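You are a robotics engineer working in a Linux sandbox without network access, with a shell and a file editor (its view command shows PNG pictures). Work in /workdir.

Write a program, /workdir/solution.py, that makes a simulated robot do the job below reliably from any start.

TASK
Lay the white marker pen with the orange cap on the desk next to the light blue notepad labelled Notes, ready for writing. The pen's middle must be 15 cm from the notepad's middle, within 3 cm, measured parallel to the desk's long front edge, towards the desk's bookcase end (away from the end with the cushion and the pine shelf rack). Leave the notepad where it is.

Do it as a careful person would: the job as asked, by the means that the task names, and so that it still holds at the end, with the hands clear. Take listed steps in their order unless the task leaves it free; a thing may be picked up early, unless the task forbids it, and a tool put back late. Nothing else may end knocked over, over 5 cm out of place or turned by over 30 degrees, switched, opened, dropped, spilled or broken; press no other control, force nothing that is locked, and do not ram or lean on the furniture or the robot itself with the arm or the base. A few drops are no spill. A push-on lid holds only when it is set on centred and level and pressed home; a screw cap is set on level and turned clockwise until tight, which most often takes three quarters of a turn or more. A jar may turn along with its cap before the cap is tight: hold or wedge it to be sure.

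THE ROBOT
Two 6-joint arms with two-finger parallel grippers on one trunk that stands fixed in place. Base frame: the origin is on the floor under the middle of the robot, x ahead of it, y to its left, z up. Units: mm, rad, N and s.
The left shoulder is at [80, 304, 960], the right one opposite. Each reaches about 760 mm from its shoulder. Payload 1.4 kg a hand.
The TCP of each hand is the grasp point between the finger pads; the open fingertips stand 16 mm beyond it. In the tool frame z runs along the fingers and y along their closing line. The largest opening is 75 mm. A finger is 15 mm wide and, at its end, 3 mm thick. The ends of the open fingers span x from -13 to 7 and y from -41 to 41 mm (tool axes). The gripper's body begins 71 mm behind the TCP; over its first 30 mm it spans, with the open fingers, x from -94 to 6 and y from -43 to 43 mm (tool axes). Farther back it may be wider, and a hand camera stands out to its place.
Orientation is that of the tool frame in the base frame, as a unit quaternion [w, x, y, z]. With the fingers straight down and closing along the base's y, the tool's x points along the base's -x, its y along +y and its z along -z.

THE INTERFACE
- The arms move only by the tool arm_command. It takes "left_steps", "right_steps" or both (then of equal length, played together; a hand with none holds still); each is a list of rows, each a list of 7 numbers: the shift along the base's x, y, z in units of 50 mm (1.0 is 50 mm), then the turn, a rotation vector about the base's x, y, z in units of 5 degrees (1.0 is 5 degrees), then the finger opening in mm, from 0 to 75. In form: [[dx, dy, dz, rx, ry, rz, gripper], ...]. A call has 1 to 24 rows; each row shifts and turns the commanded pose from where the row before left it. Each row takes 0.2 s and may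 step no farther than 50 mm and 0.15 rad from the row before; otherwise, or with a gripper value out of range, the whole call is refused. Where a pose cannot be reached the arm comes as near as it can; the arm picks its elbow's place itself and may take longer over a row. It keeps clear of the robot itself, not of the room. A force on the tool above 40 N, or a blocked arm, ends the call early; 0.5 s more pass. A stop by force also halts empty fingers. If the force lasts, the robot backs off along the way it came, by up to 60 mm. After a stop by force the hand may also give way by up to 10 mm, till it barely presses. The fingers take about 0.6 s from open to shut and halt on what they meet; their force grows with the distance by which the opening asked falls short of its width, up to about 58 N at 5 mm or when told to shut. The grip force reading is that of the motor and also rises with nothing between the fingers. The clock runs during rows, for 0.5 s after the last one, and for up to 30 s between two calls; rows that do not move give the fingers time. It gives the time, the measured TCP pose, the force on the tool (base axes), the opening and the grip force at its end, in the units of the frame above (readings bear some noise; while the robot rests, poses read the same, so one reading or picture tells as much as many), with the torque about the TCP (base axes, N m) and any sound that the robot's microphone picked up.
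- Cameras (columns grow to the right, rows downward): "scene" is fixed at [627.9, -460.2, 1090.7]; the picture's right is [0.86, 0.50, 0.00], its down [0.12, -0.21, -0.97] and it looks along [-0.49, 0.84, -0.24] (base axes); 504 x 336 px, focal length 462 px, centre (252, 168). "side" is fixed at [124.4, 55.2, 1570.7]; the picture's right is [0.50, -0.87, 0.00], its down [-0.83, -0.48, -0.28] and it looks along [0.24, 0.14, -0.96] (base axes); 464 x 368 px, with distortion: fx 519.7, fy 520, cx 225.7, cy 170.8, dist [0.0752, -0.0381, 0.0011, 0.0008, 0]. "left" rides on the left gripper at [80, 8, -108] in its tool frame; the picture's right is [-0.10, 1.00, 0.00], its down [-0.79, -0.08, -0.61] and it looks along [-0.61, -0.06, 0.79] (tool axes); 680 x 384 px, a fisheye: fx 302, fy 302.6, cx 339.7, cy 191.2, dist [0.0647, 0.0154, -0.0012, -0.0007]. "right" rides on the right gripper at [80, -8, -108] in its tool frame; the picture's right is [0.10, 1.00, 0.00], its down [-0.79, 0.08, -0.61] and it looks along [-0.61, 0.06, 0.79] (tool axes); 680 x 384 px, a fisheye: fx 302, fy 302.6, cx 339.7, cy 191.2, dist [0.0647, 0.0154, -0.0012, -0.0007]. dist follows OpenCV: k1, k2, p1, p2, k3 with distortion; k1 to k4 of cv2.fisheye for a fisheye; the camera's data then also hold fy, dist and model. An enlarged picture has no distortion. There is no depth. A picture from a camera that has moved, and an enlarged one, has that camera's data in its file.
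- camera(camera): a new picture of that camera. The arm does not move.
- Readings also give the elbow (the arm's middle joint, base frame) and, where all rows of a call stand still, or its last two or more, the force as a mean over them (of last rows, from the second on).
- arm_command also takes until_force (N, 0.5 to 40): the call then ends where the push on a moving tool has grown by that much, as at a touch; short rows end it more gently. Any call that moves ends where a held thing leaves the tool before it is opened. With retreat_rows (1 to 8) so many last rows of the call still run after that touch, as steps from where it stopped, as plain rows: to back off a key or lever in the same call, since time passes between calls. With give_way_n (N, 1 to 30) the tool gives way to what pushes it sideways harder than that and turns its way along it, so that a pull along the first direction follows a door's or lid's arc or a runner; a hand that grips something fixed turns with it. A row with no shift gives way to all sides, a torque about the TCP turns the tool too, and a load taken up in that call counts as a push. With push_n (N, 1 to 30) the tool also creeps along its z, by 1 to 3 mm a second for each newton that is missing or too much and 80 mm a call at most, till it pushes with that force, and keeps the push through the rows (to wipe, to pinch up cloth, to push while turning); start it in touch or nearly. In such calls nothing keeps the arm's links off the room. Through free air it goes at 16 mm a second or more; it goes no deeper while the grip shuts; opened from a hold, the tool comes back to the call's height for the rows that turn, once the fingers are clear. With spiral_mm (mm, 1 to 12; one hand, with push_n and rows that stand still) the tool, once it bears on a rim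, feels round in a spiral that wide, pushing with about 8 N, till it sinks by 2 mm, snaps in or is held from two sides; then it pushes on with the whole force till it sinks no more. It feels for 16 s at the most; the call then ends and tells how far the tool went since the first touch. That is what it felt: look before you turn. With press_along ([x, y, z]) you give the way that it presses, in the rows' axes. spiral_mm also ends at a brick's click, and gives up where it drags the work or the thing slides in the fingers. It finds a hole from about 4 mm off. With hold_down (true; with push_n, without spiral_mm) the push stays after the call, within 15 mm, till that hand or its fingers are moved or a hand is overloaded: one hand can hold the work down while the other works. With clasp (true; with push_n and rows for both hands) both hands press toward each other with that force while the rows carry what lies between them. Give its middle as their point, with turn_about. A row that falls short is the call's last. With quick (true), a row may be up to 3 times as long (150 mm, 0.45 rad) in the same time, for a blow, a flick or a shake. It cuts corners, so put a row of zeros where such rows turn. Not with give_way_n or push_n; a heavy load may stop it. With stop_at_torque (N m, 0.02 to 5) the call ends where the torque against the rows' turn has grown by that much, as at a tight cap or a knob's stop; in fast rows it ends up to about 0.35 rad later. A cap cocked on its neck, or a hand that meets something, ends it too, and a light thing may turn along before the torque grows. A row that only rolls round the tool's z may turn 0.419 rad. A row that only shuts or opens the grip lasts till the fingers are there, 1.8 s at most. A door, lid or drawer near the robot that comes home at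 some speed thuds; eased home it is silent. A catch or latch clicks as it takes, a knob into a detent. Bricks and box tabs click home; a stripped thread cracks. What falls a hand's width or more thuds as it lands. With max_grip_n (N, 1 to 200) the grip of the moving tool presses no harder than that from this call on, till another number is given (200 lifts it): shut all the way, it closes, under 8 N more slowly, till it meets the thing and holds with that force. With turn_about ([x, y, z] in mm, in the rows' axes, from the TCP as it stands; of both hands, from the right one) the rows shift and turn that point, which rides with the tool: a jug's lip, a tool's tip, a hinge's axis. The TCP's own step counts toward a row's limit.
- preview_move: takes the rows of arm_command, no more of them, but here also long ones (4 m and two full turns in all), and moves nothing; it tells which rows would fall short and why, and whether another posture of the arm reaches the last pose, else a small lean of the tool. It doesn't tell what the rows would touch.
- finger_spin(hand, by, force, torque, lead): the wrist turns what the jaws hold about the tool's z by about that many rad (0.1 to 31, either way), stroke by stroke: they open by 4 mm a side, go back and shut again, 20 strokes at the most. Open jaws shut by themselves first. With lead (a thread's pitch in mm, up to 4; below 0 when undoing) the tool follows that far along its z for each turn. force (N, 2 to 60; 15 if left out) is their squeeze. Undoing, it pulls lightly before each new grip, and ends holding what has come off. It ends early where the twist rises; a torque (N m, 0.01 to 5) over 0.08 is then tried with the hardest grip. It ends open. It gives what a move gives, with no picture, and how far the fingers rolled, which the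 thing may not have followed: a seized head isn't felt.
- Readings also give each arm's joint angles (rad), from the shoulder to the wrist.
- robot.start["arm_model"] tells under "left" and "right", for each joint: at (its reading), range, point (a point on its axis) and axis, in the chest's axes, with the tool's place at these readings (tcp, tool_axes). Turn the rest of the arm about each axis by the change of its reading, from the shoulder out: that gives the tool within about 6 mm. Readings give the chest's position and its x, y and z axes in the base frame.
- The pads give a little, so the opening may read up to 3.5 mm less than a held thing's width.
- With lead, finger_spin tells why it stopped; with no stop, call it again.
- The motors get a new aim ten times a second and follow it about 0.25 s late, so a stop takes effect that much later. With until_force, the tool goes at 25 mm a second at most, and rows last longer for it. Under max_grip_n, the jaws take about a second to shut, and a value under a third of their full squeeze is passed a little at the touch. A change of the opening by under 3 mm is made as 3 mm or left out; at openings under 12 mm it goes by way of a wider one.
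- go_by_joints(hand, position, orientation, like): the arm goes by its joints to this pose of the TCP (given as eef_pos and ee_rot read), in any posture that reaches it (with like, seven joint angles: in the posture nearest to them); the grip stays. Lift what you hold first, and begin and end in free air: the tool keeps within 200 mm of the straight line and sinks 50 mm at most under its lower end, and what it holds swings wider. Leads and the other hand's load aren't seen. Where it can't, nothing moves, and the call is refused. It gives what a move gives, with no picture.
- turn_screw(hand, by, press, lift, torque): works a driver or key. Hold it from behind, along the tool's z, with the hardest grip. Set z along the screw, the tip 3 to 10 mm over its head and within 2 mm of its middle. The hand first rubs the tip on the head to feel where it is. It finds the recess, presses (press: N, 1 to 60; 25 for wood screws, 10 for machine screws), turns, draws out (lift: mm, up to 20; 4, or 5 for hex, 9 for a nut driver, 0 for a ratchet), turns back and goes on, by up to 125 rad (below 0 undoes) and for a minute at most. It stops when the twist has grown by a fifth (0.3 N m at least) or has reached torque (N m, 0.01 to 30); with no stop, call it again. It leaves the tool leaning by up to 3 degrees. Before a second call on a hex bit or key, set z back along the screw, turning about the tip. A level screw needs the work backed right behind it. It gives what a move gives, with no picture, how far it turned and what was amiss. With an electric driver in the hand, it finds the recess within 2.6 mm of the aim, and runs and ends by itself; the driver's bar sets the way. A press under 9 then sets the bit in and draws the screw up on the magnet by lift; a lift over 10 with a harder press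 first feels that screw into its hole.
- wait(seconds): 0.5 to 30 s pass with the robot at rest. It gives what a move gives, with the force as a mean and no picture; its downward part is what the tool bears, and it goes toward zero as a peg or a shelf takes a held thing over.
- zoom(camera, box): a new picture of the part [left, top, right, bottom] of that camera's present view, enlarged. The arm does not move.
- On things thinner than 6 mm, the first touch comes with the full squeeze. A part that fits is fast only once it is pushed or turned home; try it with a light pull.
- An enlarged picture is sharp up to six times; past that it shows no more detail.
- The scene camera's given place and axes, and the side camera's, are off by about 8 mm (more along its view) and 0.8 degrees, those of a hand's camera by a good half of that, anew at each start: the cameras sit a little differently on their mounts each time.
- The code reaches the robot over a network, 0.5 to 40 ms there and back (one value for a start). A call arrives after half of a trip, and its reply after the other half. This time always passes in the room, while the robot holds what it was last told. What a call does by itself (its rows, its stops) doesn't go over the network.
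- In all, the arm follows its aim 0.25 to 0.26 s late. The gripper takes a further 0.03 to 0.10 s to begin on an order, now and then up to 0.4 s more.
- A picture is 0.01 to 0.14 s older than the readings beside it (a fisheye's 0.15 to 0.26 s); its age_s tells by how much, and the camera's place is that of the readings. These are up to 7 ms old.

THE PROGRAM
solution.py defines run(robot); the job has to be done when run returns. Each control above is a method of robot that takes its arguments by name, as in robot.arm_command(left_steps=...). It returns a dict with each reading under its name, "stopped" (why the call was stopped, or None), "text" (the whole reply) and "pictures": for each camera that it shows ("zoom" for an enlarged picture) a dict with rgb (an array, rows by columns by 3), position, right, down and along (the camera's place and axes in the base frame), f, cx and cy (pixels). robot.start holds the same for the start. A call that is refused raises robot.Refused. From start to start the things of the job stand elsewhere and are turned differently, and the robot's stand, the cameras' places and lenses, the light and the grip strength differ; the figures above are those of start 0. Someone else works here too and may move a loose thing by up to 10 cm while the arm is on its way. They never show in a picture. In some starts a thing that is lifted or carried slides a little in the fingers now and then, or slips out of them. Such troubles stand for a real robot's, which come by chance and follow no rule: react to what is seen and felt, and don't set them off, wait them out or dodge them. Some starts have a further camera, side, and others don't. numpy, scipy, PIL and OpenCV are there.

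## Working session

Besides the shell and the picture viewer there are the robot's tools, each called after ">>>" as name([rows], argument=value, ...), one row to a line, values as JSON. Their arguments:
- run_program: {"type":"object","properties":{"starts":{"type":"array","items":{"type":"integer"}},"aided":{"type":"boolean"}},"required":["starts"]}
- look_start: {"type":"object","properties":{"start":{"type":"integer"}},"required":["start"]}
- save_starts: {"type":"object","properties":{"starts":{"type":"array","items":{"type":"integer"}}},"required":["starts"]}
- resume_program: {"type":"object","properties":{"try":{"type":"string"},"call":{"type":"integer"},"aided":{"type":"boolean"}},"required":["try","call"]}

Start 0 reads:
clock: 0.0
left_eef_pos: [393.0, 377.7, 932.0]
left_ee_rot: [0.0, 0.004, 1.0, 0.004]
left_wrist_force: [0.0, -0.3, 0.9]
left_torque: [-0.04, -0.01, -0.01]
left_finger_gap: 74.9
left_gripper_force: 0.0
left_joint angles: [-0.199, 0.445, 0.0, 1.468, 1.227, 1.58, -0.208]
left_elbow: [191.0, 326.0, 1198.0]
right_eef_pos: [271.1, -15.9, 933.3]
right_ee_rot: [-0.001, -0.003, 1.0, 0.004]
right_wrist_force: [-0.2, -0.3, 0.6]
right_torque: [-0.01, 0.03, 0.01]
right_finger_gap: 74.9
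right_gripper_force: 0.1
right_joint angles: [0.836, 0.431, 0.0, 1.485, 1.222, 1.564, 0.831]
right_elbow: [147.1, -203.2, 1200.0]
chest position: [0.0, 0.1, 960.1]
chest axes: [[1.0, 0.0004, 0.0], [-0.0004, 1.0, 0.0], [0.0, 0.0, 1.0]]
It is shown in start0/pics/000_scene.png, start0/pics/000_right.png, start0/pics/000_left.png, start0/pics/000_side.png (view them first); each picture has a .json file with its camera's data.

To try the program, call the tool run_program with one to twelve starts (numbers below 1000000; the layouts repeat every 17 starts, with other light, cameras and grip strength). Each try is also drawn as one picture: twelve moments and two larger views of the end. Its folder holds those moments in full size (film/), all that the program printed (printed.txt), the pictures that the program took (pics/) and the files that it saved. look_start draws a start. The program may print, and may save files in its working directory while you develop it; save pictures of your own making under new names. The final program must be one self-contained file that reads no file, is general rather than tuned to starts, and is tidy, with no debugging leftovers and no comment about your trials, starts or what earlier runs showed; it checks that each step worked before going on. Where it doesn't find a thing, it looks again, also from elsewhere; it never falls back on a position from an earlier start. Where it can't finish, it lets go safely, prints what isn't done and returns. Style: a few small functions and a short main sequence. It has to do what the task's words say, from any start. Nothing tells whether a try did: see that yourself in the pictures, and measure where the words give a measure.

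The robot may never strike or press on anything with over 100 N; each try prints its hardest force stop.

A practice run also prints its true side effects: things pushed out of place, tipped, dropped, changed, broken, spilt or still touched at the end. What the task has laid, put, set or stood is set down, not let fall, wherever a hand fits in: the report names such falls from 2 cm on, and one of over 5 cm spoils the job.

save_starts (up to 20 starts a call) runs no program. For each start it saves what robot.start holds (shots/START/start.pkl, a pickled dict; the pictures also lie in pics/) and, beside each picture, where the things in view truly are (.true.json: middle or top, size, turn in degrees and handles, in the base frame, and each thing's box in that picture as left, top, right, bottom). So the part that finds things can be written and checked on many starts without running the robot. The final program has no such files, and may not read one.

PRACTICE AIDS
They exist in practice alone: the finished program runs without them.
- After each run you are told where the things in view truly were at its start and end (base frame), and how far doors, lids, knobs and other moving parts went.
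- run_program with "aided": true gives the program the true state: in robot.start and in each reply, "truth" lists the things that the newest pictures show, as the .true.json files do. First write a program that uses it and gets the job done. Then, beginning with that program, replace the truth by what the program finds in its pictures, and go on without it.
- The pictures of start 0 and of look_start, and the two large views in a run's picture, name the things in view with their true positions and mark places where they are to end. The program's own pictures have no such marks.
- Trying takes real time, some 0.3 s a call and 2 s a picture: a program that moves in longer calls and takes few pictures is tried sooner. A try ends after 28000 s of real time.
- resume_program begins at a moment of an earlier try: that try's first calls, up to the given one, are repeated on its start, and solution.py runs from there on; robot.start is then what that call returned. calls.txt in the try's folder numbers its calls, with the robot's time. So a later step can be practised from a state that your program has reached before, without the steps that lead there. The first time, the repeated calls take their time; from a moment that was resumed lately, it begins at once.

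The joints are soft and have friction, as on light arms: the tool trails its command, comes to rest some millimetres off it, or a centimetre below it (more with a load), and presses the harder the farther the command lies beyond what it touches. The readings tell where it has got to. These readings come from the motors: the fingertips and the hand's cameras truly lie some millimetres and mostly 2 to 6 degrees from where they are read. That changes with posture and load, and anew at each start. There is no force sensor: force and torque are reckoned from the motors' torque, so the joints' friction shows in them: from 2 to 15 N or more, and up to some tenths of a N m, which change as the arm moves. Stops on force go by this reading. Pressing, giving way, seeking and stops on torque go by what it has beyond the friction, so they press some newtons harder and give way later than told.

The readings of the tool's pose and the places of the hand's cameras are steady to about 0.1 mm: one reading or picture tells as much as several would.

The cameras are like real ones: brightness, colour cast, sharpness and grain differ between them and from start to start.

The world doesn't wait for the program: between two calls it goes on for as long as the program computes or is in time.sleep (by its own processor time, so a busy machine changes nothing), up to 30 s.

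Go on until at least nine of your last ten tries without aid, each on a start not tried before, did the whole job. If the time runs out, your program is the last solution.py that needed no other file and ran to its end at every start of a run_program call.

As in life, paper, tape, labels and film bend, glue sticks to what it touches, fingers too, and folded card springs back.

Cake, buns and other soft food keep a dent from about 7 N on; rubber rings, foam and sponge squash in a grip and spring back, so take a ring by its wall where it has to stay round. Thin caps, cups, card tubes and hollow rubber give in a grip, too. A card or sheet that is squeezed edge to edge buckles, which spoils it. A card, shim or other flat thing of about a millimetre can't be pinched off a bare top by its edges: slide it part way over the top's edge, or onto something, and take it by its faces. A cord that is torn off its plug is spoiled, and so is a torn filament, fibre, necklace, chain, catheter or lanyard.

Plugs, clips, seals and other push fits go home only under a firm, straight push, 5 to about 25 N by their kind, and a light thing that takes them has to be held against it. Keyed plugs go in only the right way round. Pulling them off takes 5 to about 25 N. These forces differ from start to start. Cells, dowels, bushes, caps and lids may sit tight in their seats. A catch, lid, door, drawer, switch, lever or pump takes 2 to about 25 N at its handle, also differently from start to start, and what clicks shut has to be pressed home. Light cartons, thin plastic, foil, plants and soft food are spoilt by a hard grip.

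```bash
cd /workdir; ls -laR . | head -50; for f in start0/pics/*.json; do echo $f; cat $f; echo; done; python3 -V; nproc; free -g
```

```text
.:
total 16
drwxr-xr-x  4 agent agent 4096 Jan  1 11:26 .
drwxr-xr-x 22 root  root  4096 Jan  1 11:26 ..
drwxr-xr-x  2 agent agent 4096 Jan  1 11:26 pics
drwxr-xr-x  3 agent agent 4096 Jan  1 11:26 start0

./pics:
total 8
drwxr-xr-x 2 agent agent 4096 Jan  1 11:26 .
drwxr-xr-x 4 agent agent 4096 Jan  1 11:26 ..

./start0:
total 12
drwxr-xr-x 3 agent agent 4096 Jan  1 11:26 .
drwxr-xr-x 4 agent agent 4096 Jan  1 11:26 ..
drwxr-xr-x 2 agent agent 4096 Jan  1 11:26 pics

./start0/pics:
total 1228
drwxr-xr-x 2 agent agent   4096 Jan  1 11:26 .
drwxr-xr-x 3 agent agent   4096 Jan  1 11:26 ..
-rw-r--r-- 1 agent agent    274 Jan  1  1970 000_left.json
-rw-r--r-- 1 agent agent 330900 Jan  1  1970 000_left.png
-rw-r--r-- 1 agent agent    272 Jan  1  1970 000_right.json
-rw-r--r-- 1 agent agent 370242 Jan  1  1970 000_right.png
-rw-r--r-- 1 agent agent    193 Jan  1  1970 000_scene.json
-rw-r--r-- 1 agent agent 283393 Jan  1  1970 000_scene.png
-rw-r--r-- 1 agent agent    273 Jan  1  1970 000_side.json
-rw-r--r-- 1 agent agent 240702 Jan  1  1970 000_side.png
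start0/pics/000_left.json
{"position": [312.3, 385.6, 1040.6], "right": [0.1055, 0.9944, 0.0085], "down": [0.7869, -0.0887, 0.6106], "along": [0.6079, -0.0577, -0.7919], "f": 302.0, "cx": 339.7, "cy": 191.2, "fy": 302.6, "dist": [0.0647, 0.0154, -0.0012, -0.0007], "model": "fisheye", "age_s": 0.244}
start0/pics/000_right.json
{"position": [191.8, -25.0, 1041.3], "right": [-0.102, 0.9947, 0.0084], "down": [0.7885, 0.0758, 0.6104], "along": [0.6065, 0.0689, -0.7921], "f": 302.0, "cx": 339.7, "cy": 191.2, "fy": 302.6, "dist": [0.0647, 0.0154, -0.0012, -0.0007], "model": "fisheye", "age_s": 0.241}
start0/pics/000_scene.json
{"position": [627.9, -460.2, 1090.7], "right": [0.8639, 0.5037, 0.0], "down": [0.12, -0.2059, -0.9712], "along": [-0.4892, 0.839, -0.2383], "f": 461.6, "cx": 252.0, "cy": 168.0, "age_s": 0.098}
start0/pics/000_side.json
{"position": [124.4, 55.2, 1570.7], "right": [0.5002, -0.8659, 0.0], "down": [-0.8317, -0.4804, -0.2784], "along": [0.2411, 0.1392, -0.9605], "f": 519.7, "cx": 225.7, "cy": 170.8, "fy": 520.0, "dist": [0.0752, -0.0381, 0.0011, 0.0008, 0], "model": "radial", "age_s": 0.089}
Python 3.13.15
2
               total        used        free      shared  buff/cache   available
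Mem:               3           0           3           0           0           3
Swap:              0           0           0
```

View /workdir/start0/pics/000_scene.png

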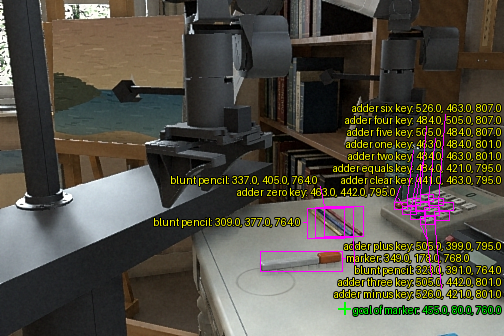

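View /workdir/start0/pics/000_right.png

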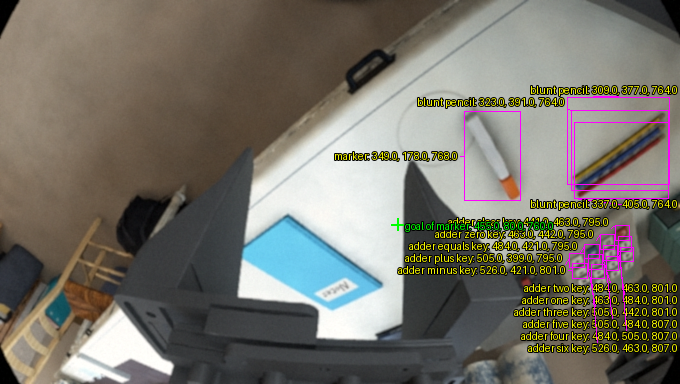

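View /workdir/start0/pics/000_left.png

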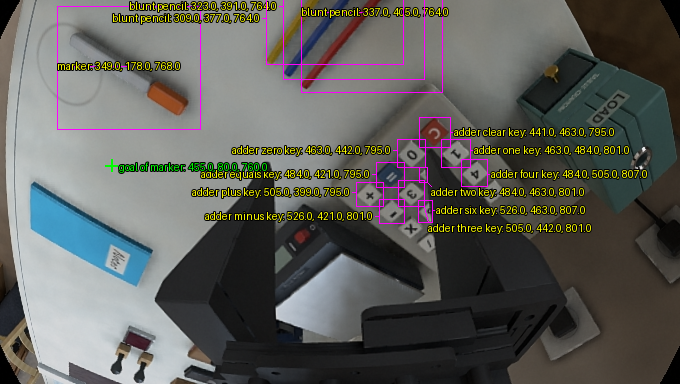

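View /workdir/start0/pics/000_side.png

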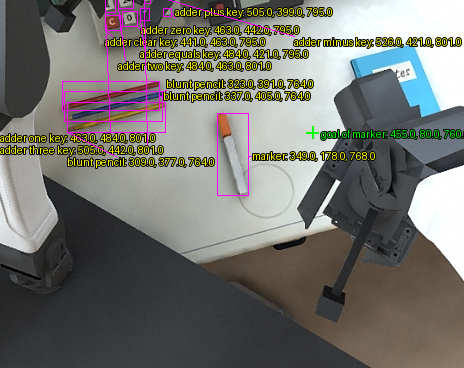

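>>> save_starts(starts=[0,1,2,3,4,5,6,7,8,9,10,11,12,13,14,15,16])

```text
shots/0: start.pkl, pics/000_scene.true.json, pics/000_right.true.json, pics/000_left.true.json, pics/000_side.true.json
shots/1: start.pkl, pics/000_scene.true.json, pics/000_right.true.json, pics/000_left.true.json, pics/000_side.true.json
shots/2: start.pkl, pics/000_scene.true.json, pics/000_right.true.json, pics/000_left.true.json, pics/000_side.true.json
shots/3: start.pkl, pics/000_scene.true.json, pics/000_right.true.json, pics/000_left.true.json, pics/000_side.true.json
shots/4: start.pkl, pics/000_scene.true.json, pics/000_right.true.json, pics/000_left.true.json, pics/000_side.true.json
shots/5: start.pkl, pics/000_scene.true.json, pics/000_right.true.json, pics/000_left.true.json, pics/000_side.true.json
shots/6: start.pkl, pics/000_scene.true.json, pics/000_right.true.json, pics/000_left.true.json, pics/000_side.true.json
shots/7: start.pkl, pics/000_scene.true.json, pics/000_right.true.json, pics/000_left.true.json, pics/000_side.true.json
shots/8: start.pkl, pics/000_scene.true.json, pics/000_right.true.json, pics/000_left.true.json, pics/000_side.true.json
shots/9: start.pkl, pics/000_scene.true.json, pics/000_right.true.json, pics/000_left.true.json, pics/000_side.true.json
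shots/10: start.pkl, pics/000_scene.true.json, pics/000_right.true.json, pics/000_left.true.json, pics/000_side.true.json
shots/11: start.pkl, pics/000_scene.true.json, pics/000_right.true.json, pics/000_left.true.json, pics/000_side.true.json
shots/12: start.pkl, pics/000_scene.true.json, pics/000_right.true.json, pics/000_left.true.json, pics/000_side.true.json
shots/13: start.pkl, pics/000_scene.true.json, pics/000_right.true.json, pics/000_left.true.json, pics/000_side.true.json
shots/14: start.pkl, pics/000_scene.true.json, pics/000_right.true.json, pics/000_left.true.json, pics/000_side.true.json
shots/15: start.pkl, pics/000_scene.true.json, pics/000_right.true.json, pics/000_left.true.json, pics/000_side.true.json
shots/16: start.pkl, pics/000_scene.true.json, pics/000_right.true.json, pics/000_left.true.json, pics/000_side.true.json
```

```bash
cd /workdir; ls shots/0 shots/0/pics; for f in shots/0/pics/*.true.json; do echo $f; cat $f; echo; done; python3 -c "
import pickle
d=pickle.load(open('shots/0/start.pkl','rb'))
for k,v in d.items():
    if k=='pictures':
        for c,p in v.items(): print(c,{a:(b if a!='rgb' else b.shape) for a,b in p.items()})
    else: print(k,repr(v))
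"
```

```text
shots/0:
pics
start.pkl

shots/0/pics:
000_left.json
000_left.png
000_left.true.json
000_right.json
000_right.png
000_right.true.json
000_scene.json
000_scene.png
000_scene.true.json
000_side.json
000_side.png
000_side.true.json
shots/0/pics/000_left.true.json
{"time_s": 0.0, "things": [{"name": "marker", "centre": [349.0, 178.0, 768.0], "size": [16.0, 140.0, 16.0], "yaw": -45.0, "tilt": 0, "foot_top_z": [760.0, 776.0], "box": [57, 6, 200, 129]}, {"name": "white desk wing", "top": [707.0, 71.0, 760.0], "size": [1260.0, 640.0], "yaw": -45.0}, {"name": "adder zero key", "centre": [463.0, 442.0, 795.0], "handles": [[462.0, 441.0, 798.0]], "moves": "slides", "axis": [0.14, 0.14, -0.98], "now": -0.0, "shut_open": [0.0, 3.0], "box": [397, 139, 425, 167]}, {"name": "adder clear key", "centre": [441.0, 463.0, 795.0], "handles": [[441.0, 463.0, 798.0]], "moves": "slides", "axis": [0.14, 0.14, -0.98], "now": -0.0, "shut_open": [0.0, 3.0], "box": [419, 117, 450, 147]}, {"name": "adder equals key", "centre": [484.0, 421.0, 795.0], "handles": [[483.0, 420.0, 798.0]], "moves": "slides", "axis": [0.14, 0.14, -0.98], "now": -0.0, "shut_open": [0.0, 3.0], "box": [376, 162, 404, 187]}, {"name": "adder plus key", "centre": [505.0, 399.0, 795.0], "handles": [[505.0, 399.0, 798.0]], "moves": "slides", "axis": [0.14, 0.14, -0.98], "now": -0.0, "shut_open": [0.0, 3.0], "box": [356, 182, 383, 206]}, {"name": "blunt pencil", "centre": [337.0, 405.0, 764.0], "size": [8.0, 166.0, 7.0], "yaw": 46.0, "tilt": 0, "foot_top_z": [760.0, 767.0], "box": [301, -62, 442, 92]}, {"name": "adder two key", "centre": [484.0, 463.0, 801.0], "handles": [[483.0, 463.0, 804.0]], "moves": "slides", "axis": [0.14, 0.14, -0.98], "now": -0.0, "shut_open": [0.0, 3.0], "box": [419, 167, 427, 182]}, {"name":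 "blunt pencil", "centre": [323.0, 391.0, 764.0], "size": [8.0, 166.0, 7.0], "yaw": 46.0, "tilt": 0, "foot_top_z": [760.0, 767.0], "box": [283, -77, 424, 79]}, {"name": "adder one key", "centre": [463.0, 484.0, 801.0], "handles": [[462.0, 484.0, 804.0]], "moves": "slides", "axis": [0.14, 0.14, -0.98], "now": -0.0, "shut_open": [0.0, 3.0], "box": [441, 139, 470, 167]}, {"name": "adder three key", "centre": [505.0, 442.0, 801.0], "handles": [[505.0, 441.0, 804.0]], "moves": "slides", "axis": [0.14, 0.14, -0.98], "now": -0.0, "shut_open": [0.0, 3.0], "box": [398, 180, 424, 206]}, {"name": "blunt pencil", "centre": [309.0, 377.0, 764.0], "size": [8.0, 166.0, 7.0], "yaw": 46.0, "tilt": 0, "foot_top_z": [760.0, 767.0], "box": [266, -93, 403, 64]}, {"name": "adder minus key", "centre": [526.0, 421.0, 801.0], "handles": [[526.0, 420.0, 804.0]], "moves": "slides", "axis": [0.14, 0.14, -0.98], "now": -0.0, "shut_open": [0.0, 3.0], "box": [379, 199, 404, 223]}, {"name": "adder five key", "centre": [505.0, 484.0, 807.0], "handles": [[505.0, 484.0, 810.0]], "moves": "slides", "axis": [0.14, 0.14, -0.98], "now": -0.0, "shut_open": [0.0, 3.0]}, {"name": "adder four key", "centre": [484.0, 505.0, 807.0], "handles": [[483.0, 505.0, 810.0]], "moves": "slides", "axis": [0.14, 0.14, -0.98], "now": -0.0, "shut_open": [0.0, 3.0], "box": [461, 159, 487, 186]}, {"name": "adder six key", "centre": [526.0, 463.0, 807.0], "handles": [[526.0, 463.0, 810.0]], "moves": "slides", "axis": [0.14, 0.14, -0.98], "now": -0.0, "shut_open": [0.0, 3.0], "box": [418, 200, 432, 222]}]}
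shots/0/pics/000_right.true.json
{"time_s": 0.0, "things": [{"name": "marker", "centre": [349.0, 178.0, 768.0], "size": [16.0, 140.0, 16.0], "yaw": -45.0, "tilt": 0, "foot_top_z": [760.0, 776.0], "box": [464, 111, 520, 200]}, {"name": "white desk wing", "top": [707.0, 71.0, 760.0], "size": [1260.0, 640.0], "yaw": -45.0}, {"name": "adder zero key", "centre": [463.0, 442.0, 795.0], "handles": [[462.0, 441.0, 798.0]], "moves": "slides", "axis": [0.14, 0.14, -0.98], "now": -0.0, "shut_open": [0.0, 3.0], "box": [600, 234, 614, 249]}, {"name": "adder clear key", "centre": [441.0, 463.0, 795.0], "handles": [[441.0, 463.0, 798.0]], "moves": "slides", "axis": [0.14, 0.14, -0.98], "now": -0.0, "shut_open": [0.0, 3.0], "box": [615, 225, 629, 240]}, {"name": "adder equals key", "centre": [484.0, 421.0, 795.0], "handles": [[483.0, 420.0, 798.0]], "moves": "slides", "axis": [0.14, 0.14, -0.98], "now": -0.0, "shut_open": [0.0, 3.0], "box": [584, 244, 599, 258]}, {"name": "adder plus key", "centre": [505.0, 399.0, 795.0], "handles": [[505.0, 399.0, 798.0]], "moves": "slides", "axis": [0.14, 0.14, -0.98], "now": -0.0, "shut_open": [0.0, 3.0], "box": [569, 253, 584, 267]}, {"name": "blunt pencil", "centre": [337.0, 405.0, 764.0], "size": [8.0, 166.0, 7.0], "yaw": 46.0, "tilt": 0, "foot_top_z": [760.0, 767.0], "box": [574, 122, 668, 198]}, {"name": "adder two key", "centre": [484.0, 463.0, 801.0], "handles": [[483.0, 463.0, 804.0]], "moves": "slides", "axis": [0.14, 0.14, -0.98], "now": -0.0, "shut_open": [0.0, 3.0], "box": [603, 245, 617, 260]}, {"name": "blunt pencil", "centre": [323.0, 391.0, 764.0], "size": [8.0, 166.0, 7.0], "yaw": 46.0, "tilt": 0, "foot_top_z": [760.0, 767.0], "box": [571, 110, 668, 190]}, {"name": "adder one key", "centre": [463.0, 484.0, 801.0], "handles": [[462.0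, 484.0, 804.0]], "moves": "slides", "axis": [0.14, 0.14, -0.98], "now": -0.0, "shut_open": [0.0, 3.0], "box": [618, 236, 631, 251]}, {"name": "adder three key", "centre": [505.0, 442.0, 801.0], "handles": [[505.0, 441.0, 804.0]], "moves": "slides", "axis": [0.14, 0.14, -0.98], "now": -0.0, "shut_open": [0.0, 3.0], "box": [588, 254, 602, 269]}, {"name": "blunt pencil", "centre": [309.0, 377.0, 764.0], "size": [8.0, 166.0, 7.0], "yaw": 46.0, "tilt": 0, "foot_top_z": [760.0, 767.0], "box": [567, 97, 669, 184]}, {"name": "adder minus key", "centre": [526.0, 421.0, 801.0], "handles": [[526.0, 420.0, 804.0]], "moves": "slides", "axis": [0.14, 0.14, -0.98], "now": -0.0, "shut_open": [0.0, 3.0], "box": [572, 263, 587, 278]}, {"name": "adder five key", "centre": [505.0, 484.0, 807.0], "handles": [[505.0, 484.0, 810.0]], "moves": "slides", "axis": [0.14, 0.14, -0.98], "now": -0.0, "shut_open": [0.0, 3.0], "box": [606, 256, 618, 270]}, {"name": "adder four key", "centre": [484.0, 505.0, 807.0], "handles": [[483.0, 505.0, 810.0]], "moves": "slides", "axis": [0.14, 0.14, -0.98], "now": -0.0, "shut_open": [0.0, 3.0], "box": [620, 247, 633, 261]}, {"name": "adder six key", "centre": [526.0, 463.0, 807.0], "handles": [[526.0, 463.0, 810.0]], "moves": "slides", "axis": [0.14, 0.14, -0.98], "now": -0.0, "shut_open": [0.0, 3.0], "box": [591, 264, 604, 278]}]}
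shots/0/pics/000_scene.true.json
{"time_s": 0.0, "things": [{"name": "marker", "centre": [349.0, 178.0, 768.0], "size": [16.0, 140.0, 16.0], "yaw": -45.0, "tilt": 0, "foot_top_z": [760.0, 776.0], "box": [260, 251, 342, 271]}, {"name": "white desk wing", "top": [707.0, 71.0, 760.0], "size": [1260.0, 640.0], "yaw": -45.0}, {"name": "adder zero key", "centre": [463.0, 442.0, 795.0], "handles": [[462.0, 441.0, 798.0]], "moves": "slides", "axis": [0.14, 0.14, -0.98], "now": -0.0, "shut_open": [0.0, 3.0], "box": [402, 206, 416, 214]}, {"name": "adder clear key", "centre": [441.0, 463.0, 795.0], "handles": [[441.0, 463.0, 798.0]], "moves": "slides", "axis": [0.14, 0.14, -0.98], "now": -0.0, "shut_open": [0.0, 3.0], "box": [394, 202, 407, 209]}, {"name": "adder equals key", "centre": [484.0, 421.0, 795.0], "handles": [[483.0, 420.0, 798.0]], "moves": "slides", "axis": [0.14, 0.14, -0.98], "now": -0.0, "shut_open": [0.0, 3.0], "box": [410, 211, 425, 219]}, {"name": "adder plus key", "centre": [505.0, 399.0, 795.0], "handles": [[505.0, 399.0, 798.0]], "moves": "slides", "axis": [0.14, 0.14, -0.98], "now": -0.0, "shut_open": [0.0, 3.0], "box": [420, 216, 435, 224]}, {"name": "blunt pencil", "centre": [337.0, 405.0, 764.0], "size": [8.0, 166.0, 7.0], "yaw": 46.0, "tilt": 0, "foot_top_z": [760.0, 767.0], "box": [324, 206, 363, 236]}, {"name": "adder two key", "centre": [484.0, 463.0, 801.0], "handles": [[483.0, 463.0, 804.0]], "moves": "slides", "axis": [0.14, 0.14, -0.98], "now": -0.0, "shut_open": [0.0, 3.0], "box": [415, 202, 429, 210]}, {"name": "blunt pencil", "centre": [323.0, 391.0, 764.0], "size": [8.0, 166.0, 7.0], "yaw": 46.0, "tilt": 0, "foot_top_z": [760.0, 767.0], "box": [315, 207, 353, 237]}, {"name": "adder one key", "centre": [463.0, 484.0, 801.0], "handles": [[462.0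, 484.0, 804.0]], "moves": "slides", "axis": [0.14, 0.14, -0.98], "now": -0.0, "shut_open": [0.0, 3.0], "box": [407, 198, 420, 205]}, {"name": "adder three key", "centre": [505.0, 442.0, 801.0], "handles": [[505.0, 441.0, 804.0]], "moves": "slides", "axis": [0.14, 0.14, -0.98], "now": -0.0, "shut_open": [0.0, 3.0], "box": [424, 207, 439, 215]}, {"name": "blunt pencil", "centre": [309.0, 377.0, 764.0], "size": [8.0, 166.0, 7.0], "yaw": 46.0, "tilt": 0, "foot_top_z": [760.0, 767.0], "box": [307, 208, 344, 238]}, {"name": "adder minus key", "centre": [526.0, 421.0, 801.0], "handles": [[526.0, 420.0, 804.0]], "moves": "slides", "axis": [0.14, 0.14, -0.98], "now": -0.0, "shut_open": [0.0, 3.0], "box": [434, 211, 449, 220]}, {"name": "adder five key", "centre": [505.0, 484.0, 807.0], "handles": [[505.0, 484.0, 810.0]], "moves": "slides", "axis": [0.14, 0.14, -0.98], "now": -0.0, "shut_open": [0.0, 3.0], "box": [428, 198, 443, 205]}, {"name": "adder four key", "centre": [484.0, 505.0, 807.0], "handles": [[483.0, 505.0, 810.0]], "moves": "slides", "axis": [0.14, 0.14, -0.98], "now": -0.0, "shut_open": [0.0, 3.0], "box": [420, 194, 433, 201]}, {"name": "adder six key", "centre": [526.0, 463.0, 807.0], "handles": [[526.0, 463.0, 810.0]], "moves": "slides", "axis": [0.14, 0.14, -0.98], "now": -0.0, "shut_open": [0.0, 3.0], "box": [438, 202, 453, 210]}]}
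shots/0/pics/000_side.true.json
{"time_s": 0.0, "things": [{"name": "marker", "centre": [349.0, 178.0, 768.0], "size": [16.0, 140.0, 16.0], "yaw": -45.0, "tilt": 0, "foot_top_z": [760.0, 776.0], "box": [217, 113, 248, 195]}, {"name": "white desk wing", "top": [707.0, 71.0, 760.0], "size": [1260.0, 640.0], "yaw": -45.0}, {"name": "adder zero key", "centre": [463.0, 442.0, 795.0], "handles": [[462.0, 441.0, 798.0]], "moves": "slides", "axis": [0.14, 0.14, -0.98], "now": -0.0, "shut_open": [0.0, 3.0], "box": [122, 11, 137, 26]}, {"name": "adder clear key", "centre": [441.0, 463.0, 795.0], "handles": [[441.0, 463.0, 798.0]], "moves": "slides", "axis": [0.14, 0.14, -0.98], "now": -0.0, "shut_open": [0.0, 3.0], "box": [105, 15, 120, 30]}, {"name": "adder equals key", "centre": [484.0, 421.0, 795.0], "handles": [[483.0, 420.0, 798.0]], "moves": "slides", "axis": [0.14, 0.14, -0.98], "now": -0.0, "shut_open": [0.0, 3.0], "box": [140, 8, 149, 20]}, {"name": "adder plus key", "centre": [505.0, 399.0, 795.0], "handles": [[505.0, 399.0, 798.0]], "moves": "slides", "axis": [0.14, 0.14, -0.98], "now": -0.0, "shut_open": [0.0, 3.0], "box": [163, 8, 171, 16]}, {"name": "blunt pencil", "centre": [337.0, 405.0, 764.0], "size": [8.0, 166.0, 7.0], "yaw": 46.0, "tilt": 0, "foot_top_z": [760.0, 767.0], "box": [62, 81, 159, 110]}, {"name": "adder two key", "centre": [484.0, 463.0, 801.0], "handles": [[483.0, 463.0, 804.0]], "moves": "slides", "axis": [0.14, 0.14, -0.98], "now": -0.0, "shut_open": [0.0, 3.0], "box": [118, -4, 133, 8]}, {"name": "blunt pencil", "centre": [323.0, 391.0, 764.0], "size": [8.0, 166.0, 7.0], "yaw": 46.0, "tilt": 0, "foot_top_z": [760.0, 767.0], "box": [64, 91, 162, 121]}, {"name": "adder one key", "centre": [463.0, 484.0, 801.0], "handles": [[462.0, 484.0, 804.0]], "moves":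 "slides", "axis": [0.14, 0.14, -0.98], "now": -0.0, "shut_open": [0.0, 3.0], "box": [105, -2, 115, 12]}, {"name": "adder three key", "centre": [505.0, 442.0, 801.0], "handles": [[505.0, 441.0, 804.0]], "moves": "slides", "axis": [0.14, 0.14, -0.98], "now": -0.0, "shut_open": [0.0, 3.0], "box": [144, -5, 150, 3]}, {"name": "blunt pencil", "centre": [309.0, 377.0, 764.0], "size": [8.0, 166.0, 7.0], "yaw": 46.0, "tilt": 0, "foot_top_z": [760.0, 767.0], "box": [67, 102, 165, 132]}, {"name": "adder minus key", "centre": [526.0, 421.0, 801.0], "handles": [[526.0, 420.0, 804.0]], "moves": "slides", "axis": [0.14, 0.14, -0.98], "now": -0.0, "shut_open": [0.0, 3.0], "box": [153, -14, 163, -2]}, {"name": "adder five key", "centre": [505.0, 484.0, 807.0], "handles": [[505.0, 484.0, 810.0]], "moves": "slides", "axis": [0.14, 0.14, -0.98], "now": -0.0, "shut_open": [0.0, 3.0]}, {"name": "adder four key", "centre": [484.0, 505.0, 807.0], "handles": [[483.0, 505.0, 810.0]], "moves": "slides", "axis": [0.14, 0.14, -0.98], "now": -0.0, "shut_open": [0.0, 3.0]}, {"name": "adder six key", "centre": [526.0, 463.0, 807.0], "handles": [[526.0, 463.0, 810.0]], "moves": "slides", "axis": [0.14, 0.14, -0.98], "now": -0.0, "shut_open": [0.0, 3.0]}]}
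stopped None
text 'clock: 0.0\nleft_eef_pos: [393.0, 377.7, 932.0]\nleft_ee_rot: [0.0, 0.004, 1.0, 0.004]\nleft_wrist_force: [0.0, -0.3, 0.9]\nleft_torque: [-0.04, -0.01, -0.01]\nleft_finger_gap: 74.9\nleft_gripper_force: 0.0\nleft_joint angles: [-0.199, 0.445, 0.0, 1.468, 1.227, 1.58, -0.208]\nleft_elbow: [191.0, 326.0, 1198.0]\nright_eef_pos: [271.1, -15.9, 933.3]\nright_ee_rot: [-0.001, -0.003, 1.0, 0.004]\nright_wrist_force: [-0.2, -0.3, 0.6]\nright_torque: [-0.01, 0.03, 0.01]\nright_finger_gap: 74.9\nright_gripper_force: 0.1\nright_joint angles: [0.836, 0.431, 0.0, 1.485, 1.222, 1.564, 0.831]\nright_elbow: [147.1, -203.2, 1200.0]\nchest position: [0.0, 0.1, 960.1]\nchest axes: [[1.0, 0.0004, 0.0], [-0.0004, 1.0, 0.0], [0.0, 0.0, 1.0]]'
clock 0.0
left_eef_pos [393.0, 377.7, 932.0]
left_ee_rot [0.0, 0.004, 1.0, 0.004]
left_wrist_force [0.0, -0.3, 0.9]
left_torque [-0.04, -0.01, -0.01]
left_finger_gap 74.9
left_gripper_force 0.0
left_joint angles [-0.199, 0.445, 0.0, 1.468, 1.227, 1.58, -0.208]
left_elbow [191.0, 326.0, 1198.0]
right_eef_pos [271.1, -15.9, 933.3]
right_ee_rot [-0.001, -0.003, 1.0, 0.004]
right_wrist_force [-0.2, -0.3, 0.6]
right_torque [-0.01, 0.03, 0.01]
right_finger_gap 74.9
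right_gripper_force 0.1
right_joint angles [0.836, 0.431, 0.0, 1.485, 1.222, 1.564, 0.831]
right_elbow [147.1, -203.2, 1200.0]
chest position [0.0, 0.1, 960.1]
chest axes [[1.0, 0.0004, 0.0], [-0.0004, 1.0, 0.0], [0.0, 0.0, 1.0]]
scene {'position': array([ 627.9, -460.2, 1090.7]), 'right': array([0.8639, 0.5037, 0.    ]), 'down': array([ 0.12  , -0.2059, -0.9712]), 'along': array([-0.4892,  0.839 , -0.2383]), 'f': 461.6, 'cx': 252.0, 'cy': 168.0, 'age_s': 0.098, 'rgb': (336, 504, 3)}
right {'position': array([ 191.8,  -25. , 1041.3]), 'right': array([-0.102 ,  0.9947,  0.0084]), 'down': array([0.7885, 0.0758, 0.6104]), 'along': array([ 0.6065,  0.0689, -0.7921]), 'f': 302.0, 'cx': 339.7, 'cy': 191.2, 'fy': 302.6, 'dist': array([ 0.0647,  0.0154, -0.0012, -0.0007]), 'model': 'fisheye', 'age_s': 0.241, 'rgb': (384, 680, 3)}
left {'position': array([ 312.3,  385.6, 1040.6]), 'right': array([0.1055, 0.9944, 0.0085]), 'down': array([ 0.7869, -0.0887,  0.6106]), 'along': array([ 0.6079, -0.0577, -0.7919]), 'f': 302.0, 'cx': 339.7, 'cy': 191.2, 'fy': 302.6, 'dist': array([ 0.0647,  0.0154, -0.0012, -0.0007]), 'model': 'fisheye', 'age_s': 0.244, 'rgb': (384, 680, 3)}
side {'position': array([ 124.4,   55.2, 1570.7]), 'right': array([ 0.5002, -0.8659,  0.    ]), 'down': array([-0.8317, -0.4804, -0.2784]), 'along': array([ 0.2411,  0.1392, -0.9605]), 'f': 519.7, 'cx': 225.7, 'cy': 170.8, 'fy': 520.0, 'dist': array([ 0.0752, -0.0381,  0.0011,  0.0008,  0.    ]), 'model': 'radial', 'age_s': 0.089, 'rgb': (368, 464, 3)}
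arm_model {'left': {'at': [-0.19862, 0.44488, 0.0, 1.46869, 1.22644, 1.57935, -0.207], 'range': [[-2.58309, 3.01942], [-1.53589, 2.05949], [0.0, 0.0], [0.03491, 3.05433], [-1.53589, 1.53589], [0.03491, 3.10669], [-2.05949, 2.05949]], 'point': [[60.0, 300.0, -40.9], [79.6, 303.9, 0.0], [79.6, 303.9, 0.0], [191.0, 326.3, 238.3], [437.0, 375.8, 212.5], [475.8, 383.7, 138.6], [437.1, 376.2, 103.2]], 'axis': [[0.0, 0.0, -1.0], [-0.1973, 0.9803, 0.0], [0.0, 0.0, 0.0], [-0.1973, 0.9803, 0.0], [-0.1973, 0.9803, 0.0], [0.9803, 0.1973, 0.0016], [0.0001, -0.0086, 1.0]], 'slides': [False, False, False, False, False, False, False], 'tcp': [393.1, 377.7, -27.8], 'tool_axes': [[-1.0, 0.0084, 0.0002], [0.0084, 0.9999, 0.0086], [-0.0001, 0.0086, -1.0]]}, 'right': {'at': [0.83601, 0.43075, 0.0, 1.4851, 1.22138, 1.56364, 0.83165], 'range': [[-2.58309, 3.01942], [-1.53589, 2.05949], [0.0, 0.0], [0.03491, 3.05433], [-1.53589, 1.53589], [0.03491, 3.10669], [-2.05949, 2.05949]], 'point': [[60.0, -300.0, -40.9], [73.4, -285.1, 0.0], [73.4, -285.1, 0.0], [147.3, -203.4, 239.9], [315.5, -17.3, 213.5], [342.2, 12.3, 139.6], [315.6, -16.7, 104.2]], 'axis': [[0.0, 0.0, 1.0], [-0.7419, 0.6705, 0.0], [0.0, 0.0, 0.0], [-0.7419, 0.6705, 0.0], [-0.7419, 0.6705, 0.0], [-0.6705, -0.7419, -0.0044], [-0.0024, 0.0081, -1.0]], 'slides': [False, False, False, False, False, False, False], 'tcp': [271.3, -15.9, -26.7], 'tool_axes': [[-1.0, -0.0044, 0.0024], [-0.0043, 1.0, 0.0081], [-0.0024, 0.0081, -1.0]]}}
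```

```bash
cd /workdir; cat > summ.py <<'E'
import pickle, json, glob, sys, numpy as np
for s in sorted(int(p.split('/')[1]) for p in glob.glob('shots/*')):
    d=pickle.load(open(f'shots/{s}/start.pkl','rb'))
    th={}
    for f in glob.glob(f'shots/{s}/pics/*.true.json'):
        for t in json.load(open(f))['things']:
            if 'adder' in t['name']: continue
            th[(t['name'],tuple(t.get('centre',t.get('top'))))]=t
    print(s,list(d['pictures']),'L',d['left_eef_pos'],'R',d['right_eef_pos'],d['chest position'])
    for k,t in sorted(th.items()):
        print('    ',k,t.get('size'),t.get('yaw'))
E
python3 summ.py
```

```text
0 ['scene', 'right', 'left', 'side'] L [393.0, 377.7, 932.0] R [271.1, -15.9, 933.3] [0.0, 0.1, 960.1]
     ('blunt pencil', (309.0, 377.0, 764.0)) [8.0, 166.0, 7.0] 46.0
     ('blunt pencil', (323.0, 391.0, 764.0)) [8.0, 166.0, 7.0] 46.0
     ('blunt pencil', (337.0, 405.0, 764.0)) [8.0, 166.0, 7.0] 46.0
     ('marker', (349.0, 178.0, 768.0)) [16.0, 140.0, 16.0] -45.0
     ('white desk wing', (707.0, 71.0, 760.0)) [1260.0, 640.0] -45.0
1 ['scene', 'right', 'left', 'side'] L [312.7, 118.1, 975.1] R [310.0, -123.6, 958.6] [0.0, 0.3, 959.9]
     ('blunt pencil', (309.0, 377.0, 764.0)) [8.0, 166.0, 7.0] 46.0
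     ('blunt pencil', (323.0, 391.0, 764.0)) [8.0, 166.0, 7.0] 46.0
     ('blunt pencil', (337.0, 405.0, 764.0)) [8.0, 166.0, 7.0] 45.0
     ('desk stamp drawer', (442.0, 182.0, 650.0)) None None
     ('jotter', (621.0, -122.0, 764.0)) [110.0, 205.0, 8.0] -45.0
     ('letter scale switch', (557.0, 321.0, 793.0)) None None
     ('marker', (537.0, -49.0, 768.0)) [16.0, 140.0, 16.0] -45.0
     ('tare key', (642.0, 239.0, 789.0)) None None
     ('white desk wing', (707.0, 71.0, 760.0)) [1260.0, 640.0] -45.0
2 ['scene', 'right', 'left', 'side'] L [319.7, 95.0, 933.2] R [333.0, -212.3, 932.5] [0.1, 0.0, 960.1]
     ('blunt pencil', (344.0, 342.0, 764.0)) [8.0, 166.0, 7.0] 46.0
     ('blunt pencil', (359.0, 356.0, 764.0)) [8.0, 166.0, 7.0] 46.0
     ('blunt pencil', (373.0, 370.0, 764.0)) [8.0, 166.0, 7.0] 45.0
     ('desk stamp drawer', (477.0, 146.0, 650.0)) None None
     ('jotter', (660.0, -231.0, 764.0)) [110.0, 205.0, 8.0] -45.0
     ('letter scale switch', (592.0, 285.0, 793.0)) None None
     ('marker', (555.0, 37.0, 768.0)) [16.0, 140.0, 16.0] -45.0
     ('tare key', (678.0, 204.0, 789.0)) None None
     ('white desk wing', (742.0, 35.0, 760.0)) [1260.0, 640.0] -45.0
3 ['scene', 'right', 'left', 'side'] L [306.3, 130.9, 953.5] R [308.7, -128.4, 1003.6] [0.1, -0.1, 959.9]
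     ('blunt pencil', (380.0, 377.0, 764.0)) [8.0, 166.0, 7.0] 46.0
     ('blunt pencil', (394.0, 391.0, 764.0)) [8.0, 166.0, 7.0] 46.0
     ('blunt pencil', (408.0, 405.0, 764.0)) [8.0, 166.0, 7.0] 46.0
     ('desk stamp drawer', (512.0, 182.0, 650.0)) None None
     ('letter scale switch', (627.0, 321.0, 793.0)) None None
     ('marker', (651.0, 14.0, 768.0)) [16.0, 140.0, 16.0] -45.0
     ('white desk wing', (778.0, 71.0, 760.0)) [1260.0, 640.0] -45.0
4 ['scene', 'right', 'left', 'side'] L [363.3, 157.0, 933.4] R [369.2, -137.6, 933.3] [0.0, 0.1, 960.0]
     ('blunt pencil', (344.0, 342.0, 764.0)) [8.0, 166.0, 7.0] 46.0
     ('blunt pencil', (359.0, 356.0, 764.0)) [8.0, 166.0, 7.0] 46.0
     ('blunt pencil', (373.0, 370.0, 764.0)) [8.0, 166.0, 7.0] 45.0
     ('desk stamp drawer', (477.0, 146.0, 650.0)) None None
     ('letter scale switch', (592.0, 285.0, 793.0)) None None
     ('marker', (423.0, 127.0, 768.0)) [16.0, 140.0, 16.0] -45.0
     ('tare key', (678.0, 204.0, 789.0)) None None
     ('white desk wing', (742.0, 35.0, 760.0)) [1260.0, 640.0] -45.0
5 ['scene', 'right', 'left', 'side'] L [287.3, 171.1, 985.7] R [322.4, -89.5, 956.8] [-0.0, -0.2, 960.0]
     ('blunt pencil', (344.0, 342.0, 764.0)) [8.0, 166.0, 7.0] 46.0
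     ('blunt pencil', (358.0, 356.0, 764.0)) [8.0, 166.0, 7.0] 46.0
     ('blunt pencil', (373.0, 370.0, 764.0)) [8.0, 166.0, 7.0] 46.0
     ('desk stamp drawer', (477.0, 146.0, 650.0)) None None
     ('jotter', (650.0, -92.0, 764.0)) [110.0, 205.0, 8.0] -45.0
     ('letter scale switch', (592.0, 286.0, 793.0)) None None
     ('marker', (344.0, 178.0, 768.0)) [16.0, 140.0, 16.0] -45.0
     ('white desk wing', (742.0, 36.0, 760.0)) [1260.0, 640.0] -45.0
6 ['scene', 'right', 'left', 'side'] L [355.0, 262.0, 975.3] R [324.5, -74.2, 932.8] [0.0, -0.1, 960.1]
     ('blunt pencil', (309.0, 377.0, 764.0)) [8.0, 166.0, 7.0] 46.0
     ('blunt pencil', (323.0, 391.0, 764.0)) [8.0, 166.0, 7.0] 46.0
     ('blunt pencil', (337.0, 405.0, 764.0)) [8.0, 166.0, 7.0] 45.0
     ('letter scale switch', (557.0, 321.0, 793.0)) None None
     ('marker', (351.0, 153.0, 768.0)) [16.0, 140.0, 16.0] -45.0
     ('white desk wing', (707.0, 71.0, 760.0)) [1260.0, 640.0] -45.0
7 ['scene', 'right', 'left', 'side'] L [256.0, 97.7, 1001.3] R [253.1, -100.8, 1013.9] [-0.1, 0.1, 960.0]
     ('blunt pencil', (344.0, 342.0, 764.0)) [8.0, 166.0, 7.0] 46.0
     ('blunt pencil', (359.0, 356.0, 764.0)) [8.0, 166.0, 7.0] 46.0
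     ('blunt pencil', (373.0, 370.0, 764.0)) [8.0, 166.0, 7.0] 45.0
     ('desk stamp drawer', (477.0, 146.0, 650.0)) None None
     ('marker', (683.0, -4.0, 768.0)) [16.0, 140.0, 16.0] -45.0
     ('white desk wing', (742.0, 35.0, 760.0)) [1260.0, 640.0] -45.0
8 ['scene', 'right', 'left', 'side'] L [307.4, 404.6, 931.8] R [271.3, -11.9, 933.2] [0.0, 0.2, 959.9]
     ('blunt pencil', (380.0, 377.0, 764.0)) [8.0, 166.0, 7.0] 46.0
     ('blunt pencil', (394.0, 391.0, 764.0)) [8.0, 166.0, 7.0] 46.0
     ('blunt pencil', (408.0, 405.0, 764.0)) [8.0, 166.0, 7.0] 46.0
     ('marker', (335.0, 276.0, 768.0)) [16.0, 140.0, 16.0] -45.0
     ('pencil sharpener', (502.0, 630.0, 822.0)) [84.0, 100.0, 125.0] -45.0
     ('shavings drawer', (486.0, 613.0, 784.0)) None None
     ('white desk wing', (778.0, 71.0, 760.0)) [1260.0, 640.0] -45.0
9 ['scene', 'right', 'left', 'side'] L [260.4, 297.1, 1024.0] R [271.7, 14.3, 933.3] [0.2, -0.0, 960.0]
     ('blunt pencil', (344.0, 342.0, 764.0)) [8.0, 166.0, 7.0] 46.0
     ('blunt pencil', (359.0, 356.0, 764.0)) [8.0, 166.0, 7.0] 46.0
     ('blunt pencil', (373.0, 370.0, 764.0)) [8.0, 166.0, 7.0] 45.0
     ('desk stamp drawer', (477.0, 146.0, 650.0)) None None
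     ('jotter', (517.0, 28.0, 764.0)) [110.0, 205.0, 8.0] -45.0
     ('marker', (308.0, 167.0, 768.0)) [16.0, 140.0, 16.0] -45.0
     ('white desk wing', (742.0, 35.0, 760.0)) [1260.0, 640.0] -45.0
10 ['scene', 'right', 'left', 'side'] L [317.3, 110.4, 953.9] R [348.7, -185.2, 932.9] [-0.2, 0.0, 960.0]
     ('desk card drawer', (541.0, -386.0, 650.0)) None None
     ('desk stamp drawer', (541.0, 266.0, 650.0)) None None
     ('jotter', (522.0, -238.0, 764.0)) [110.0, 205.0, 8.0] -90.0
     ('marker', (410.0, 66.0, 768.0)) [16.0, 140.0, 16.0] -90.0
     ('tare key', (723.0, 165.0, 789.0)) None None
     ('white desk wing', (650.0, 0.0, 760.0)) [1260.0, 640.0] -90.0
11 ['scene', 'right', 'left', 'side'] L [295.8, 259.0, 992.2] R [271.4, -15.7, 933.5] [-0.0, -0.0, 960.0]
     ('blunt pencil', (344.0, 342.0, 764.0)) [8.0, 166.0, 7.0] 46.0
     ('blunt pencil', (358.0, 356.0, 764.0)) [8.0, 166.0, 7.0] 46.0
     ('blunt pencil', (373.0, 370.0, 764.0)) [8.0, 166.0, 7.0] 46.0
     ('jotter', (583.0, -84.0, 764.0)) [110.0, 205.0, 8.0] -45.0
     ('letter scale switch', (592.0, 286.0, 793.0)) None None
     ('marker', (462.0, 233.0, 768.0)) [16.0, 140.0, 16.0] -45.0
     ('white desk wing', (742.0, 36.0, 760.0)) [1260.0, 640.0] -45.0
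12 ['scene', 'right', 'left', 'side'] L [262.6, 81.6, 999.5] R [306.6, -133.0, 974.0] [-0.0, -0.0, 960.0]
     ('blunt pencil', (344.0, 342.0, 764.0)) [8.0, 166.0, 7.0] 46.0
     ('blunt pencil', (359.0, 356.0, 764.0)) [8.0, 166.0, 7.0] 46.0
     ('blunt pencil', (373.0, 370.0, 764.0)) [8.0, 166.0, 7.0] 45.0
     ('desk stamp drawer', (477.0, 146.0, 650.0)) None None
     ('jotter', (617.0, -138.0, 764.0)) [110.0, 205.0, 8.0] -45.0
     ('letter scale switch', (592.0, 285.0, 793.0)) None None
     ('marker', (540.0, -3.0, 768.0)) [16.0, 140.0, 16.0] -45.0
     ('white desk wing', (742.0, 35.0, 760.0)) [1260.0, 640.0] -45.0
13 ['scene', 'right', 'left', 'side'] L [326.8, 218.9, 932.0] R [319.0, -95.5, 933.5] [0.0, 0.1, 960.0]
     ('blunt pencil', (309.0, 377.0, 764.0)) [8.0, 166.0, 7.0] 46.0
     ('blunt pencil', (323.0, 391.0, 764.0)) [8.0, 166.0, 7.0] 46.0
     ('blunt pencil', (337.0, 405.0, 764.0)) [8.0, 166.0, 7.0] 46.0
     ('desk stamp drawer', (442.0, 182.0, 650.0)) None None
     ('letter scale switch', (557.0, 321.0, 793.0)) None None
     ('marker', (436.0, 49.0, 768.0)) [16.0, 140.0, 16.0] -45.0
     ('white desk wing', (707.0, 71.0, 760.0)) [1260.0, 640.0] -45.0
14 ['scene', 'right', 'left', 'side'] L [305.0, 137.1, 1011.6] R [294.2, -157.9, 1004.5] [0.1, 0.2, 960.2]
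     ('blunt pencil', (344.0, 342.0, 764.0)) [8.0, 166.0, 7.0] 46.0
     ('blunt pencil', (359.0, 356.0, 764.0)) [8.0, 166.0, 7.0] 46.0
     ('blunt pencil', (373.0, 370.0, 764.0)) [8.0, 166.0, 7.0] 45.0
     ('desk stamp drawer', (477.0, 146.0, 650.0)) None None
     ('letter scale switch', (592.0, 285.0, 793.0)) None None
     ('marker', (460.0, 16.0, 768.0)) [16.0, 140.0, 16.0] -45.0
     ('white desk wing', (742.0, 35.0, 760.0)) [1260.0, 640.0] -45.0
15 ['scene', 'right', 'left', 'side'] L [313.6, 108.3, 934.7] R [292.2, -160.1, 999.2] [-0.0, 0.0, 960.0]
     ('blunt pencil', (344.0, 342.0, 764.0)) [8.0, 166.0, 7.0] 46.0
     ('blunt pencil', (359.0, 356.0, 764.0)) [8.0, 166.0, 7.0] 46.0
     ('blunt pencil', (373.0, 370.0, 764.0)) [8.0, 166.0, 7.0] 45.0
     ('desk stamp drawer', (477.0, 146.0, 650.0)) None None
     ('letter scale switch', (592.0, 285.0, 793.0)) None None
     ('marker', (621.0, -38.0, 768.0)) [16.0, 140.0, 16.0] -45.0
     ('tare key', (678.0, 204.0, 789.0)) None None
     ('white desk wing', (742.0, 35.0, 760.0)) [1260.0, 640.0] -45.0
16 ['scene', 'right', 'left', 'side'] L [329.7, 215.8, 932.0] R [328.9, -56.9, 932.7] [0.1, -0.0, 960.1]
     ('blunt pencil', (380.0, 377.0, 764.0)) [8.0, 166.0, 7.0] 46.0
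     ('blunt pencil', (394.0, 391.0, 764.0)) [8.0, 166.0, 7.0] 46.0
     ('blunt pencil', (408.0, 405.0, 764.0)) [8.0, 166.0, 7.0] 46.0
     ('desk stamp drawer', (512.0, 182.0, 650.0)) None None
     ('jotter', (573.0, -49.0, 764.0)) [110.0, 205.0, 8.0] -45.0
     ('letter scale switch', (627.0, 321.0, 793.0)) None None
     ('marker', (489.0, 131.0, 768.0)) [16.0, 140.0, 16.0] -45.0
     ('white desk wing', (778.0, 71.0, 760.0)) [1260.0, 640.0] -45.0
```

```bash
cd /workdir; mkdir -p view; cat > mont.py <<'E'
import pickle, sys, numpy as np, cv2
def sheet(starts,name):
    rows=[]
    for s in starts:
        d=pickle.load(open(f'shots/{s}/start.pkl','rb'))['pictures']
        ims=[]
        for c,w in (('scene',432),('side',364),('left',510),('right',510)):
            if c in d: im=cv2.resize(d[c]['rgb'],(w,288),interpolation=cv2.INTER_AREA)
            else: im=np.zeros((288,w,3),np.uint8)
            im=im.copy(); cv2.putText(im,f'{s} {c}',(4,16),0,0.6,(255,255,0),2)
            ims.append(im)
        rows.append(np.hstack(ims))
    cv2.imwrite(name,np.vstack(rows)[:,:,::-1])
sheet([0,1,2,3],'view/m0.png');sheet([4,5,6,7],'view/m1.png');sheet([8,9,10,11],'view/m2.png');sheet([12,13,14,15,16],'view/m3.png')
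E
python3 mont.py
```

```text
(no output)
```

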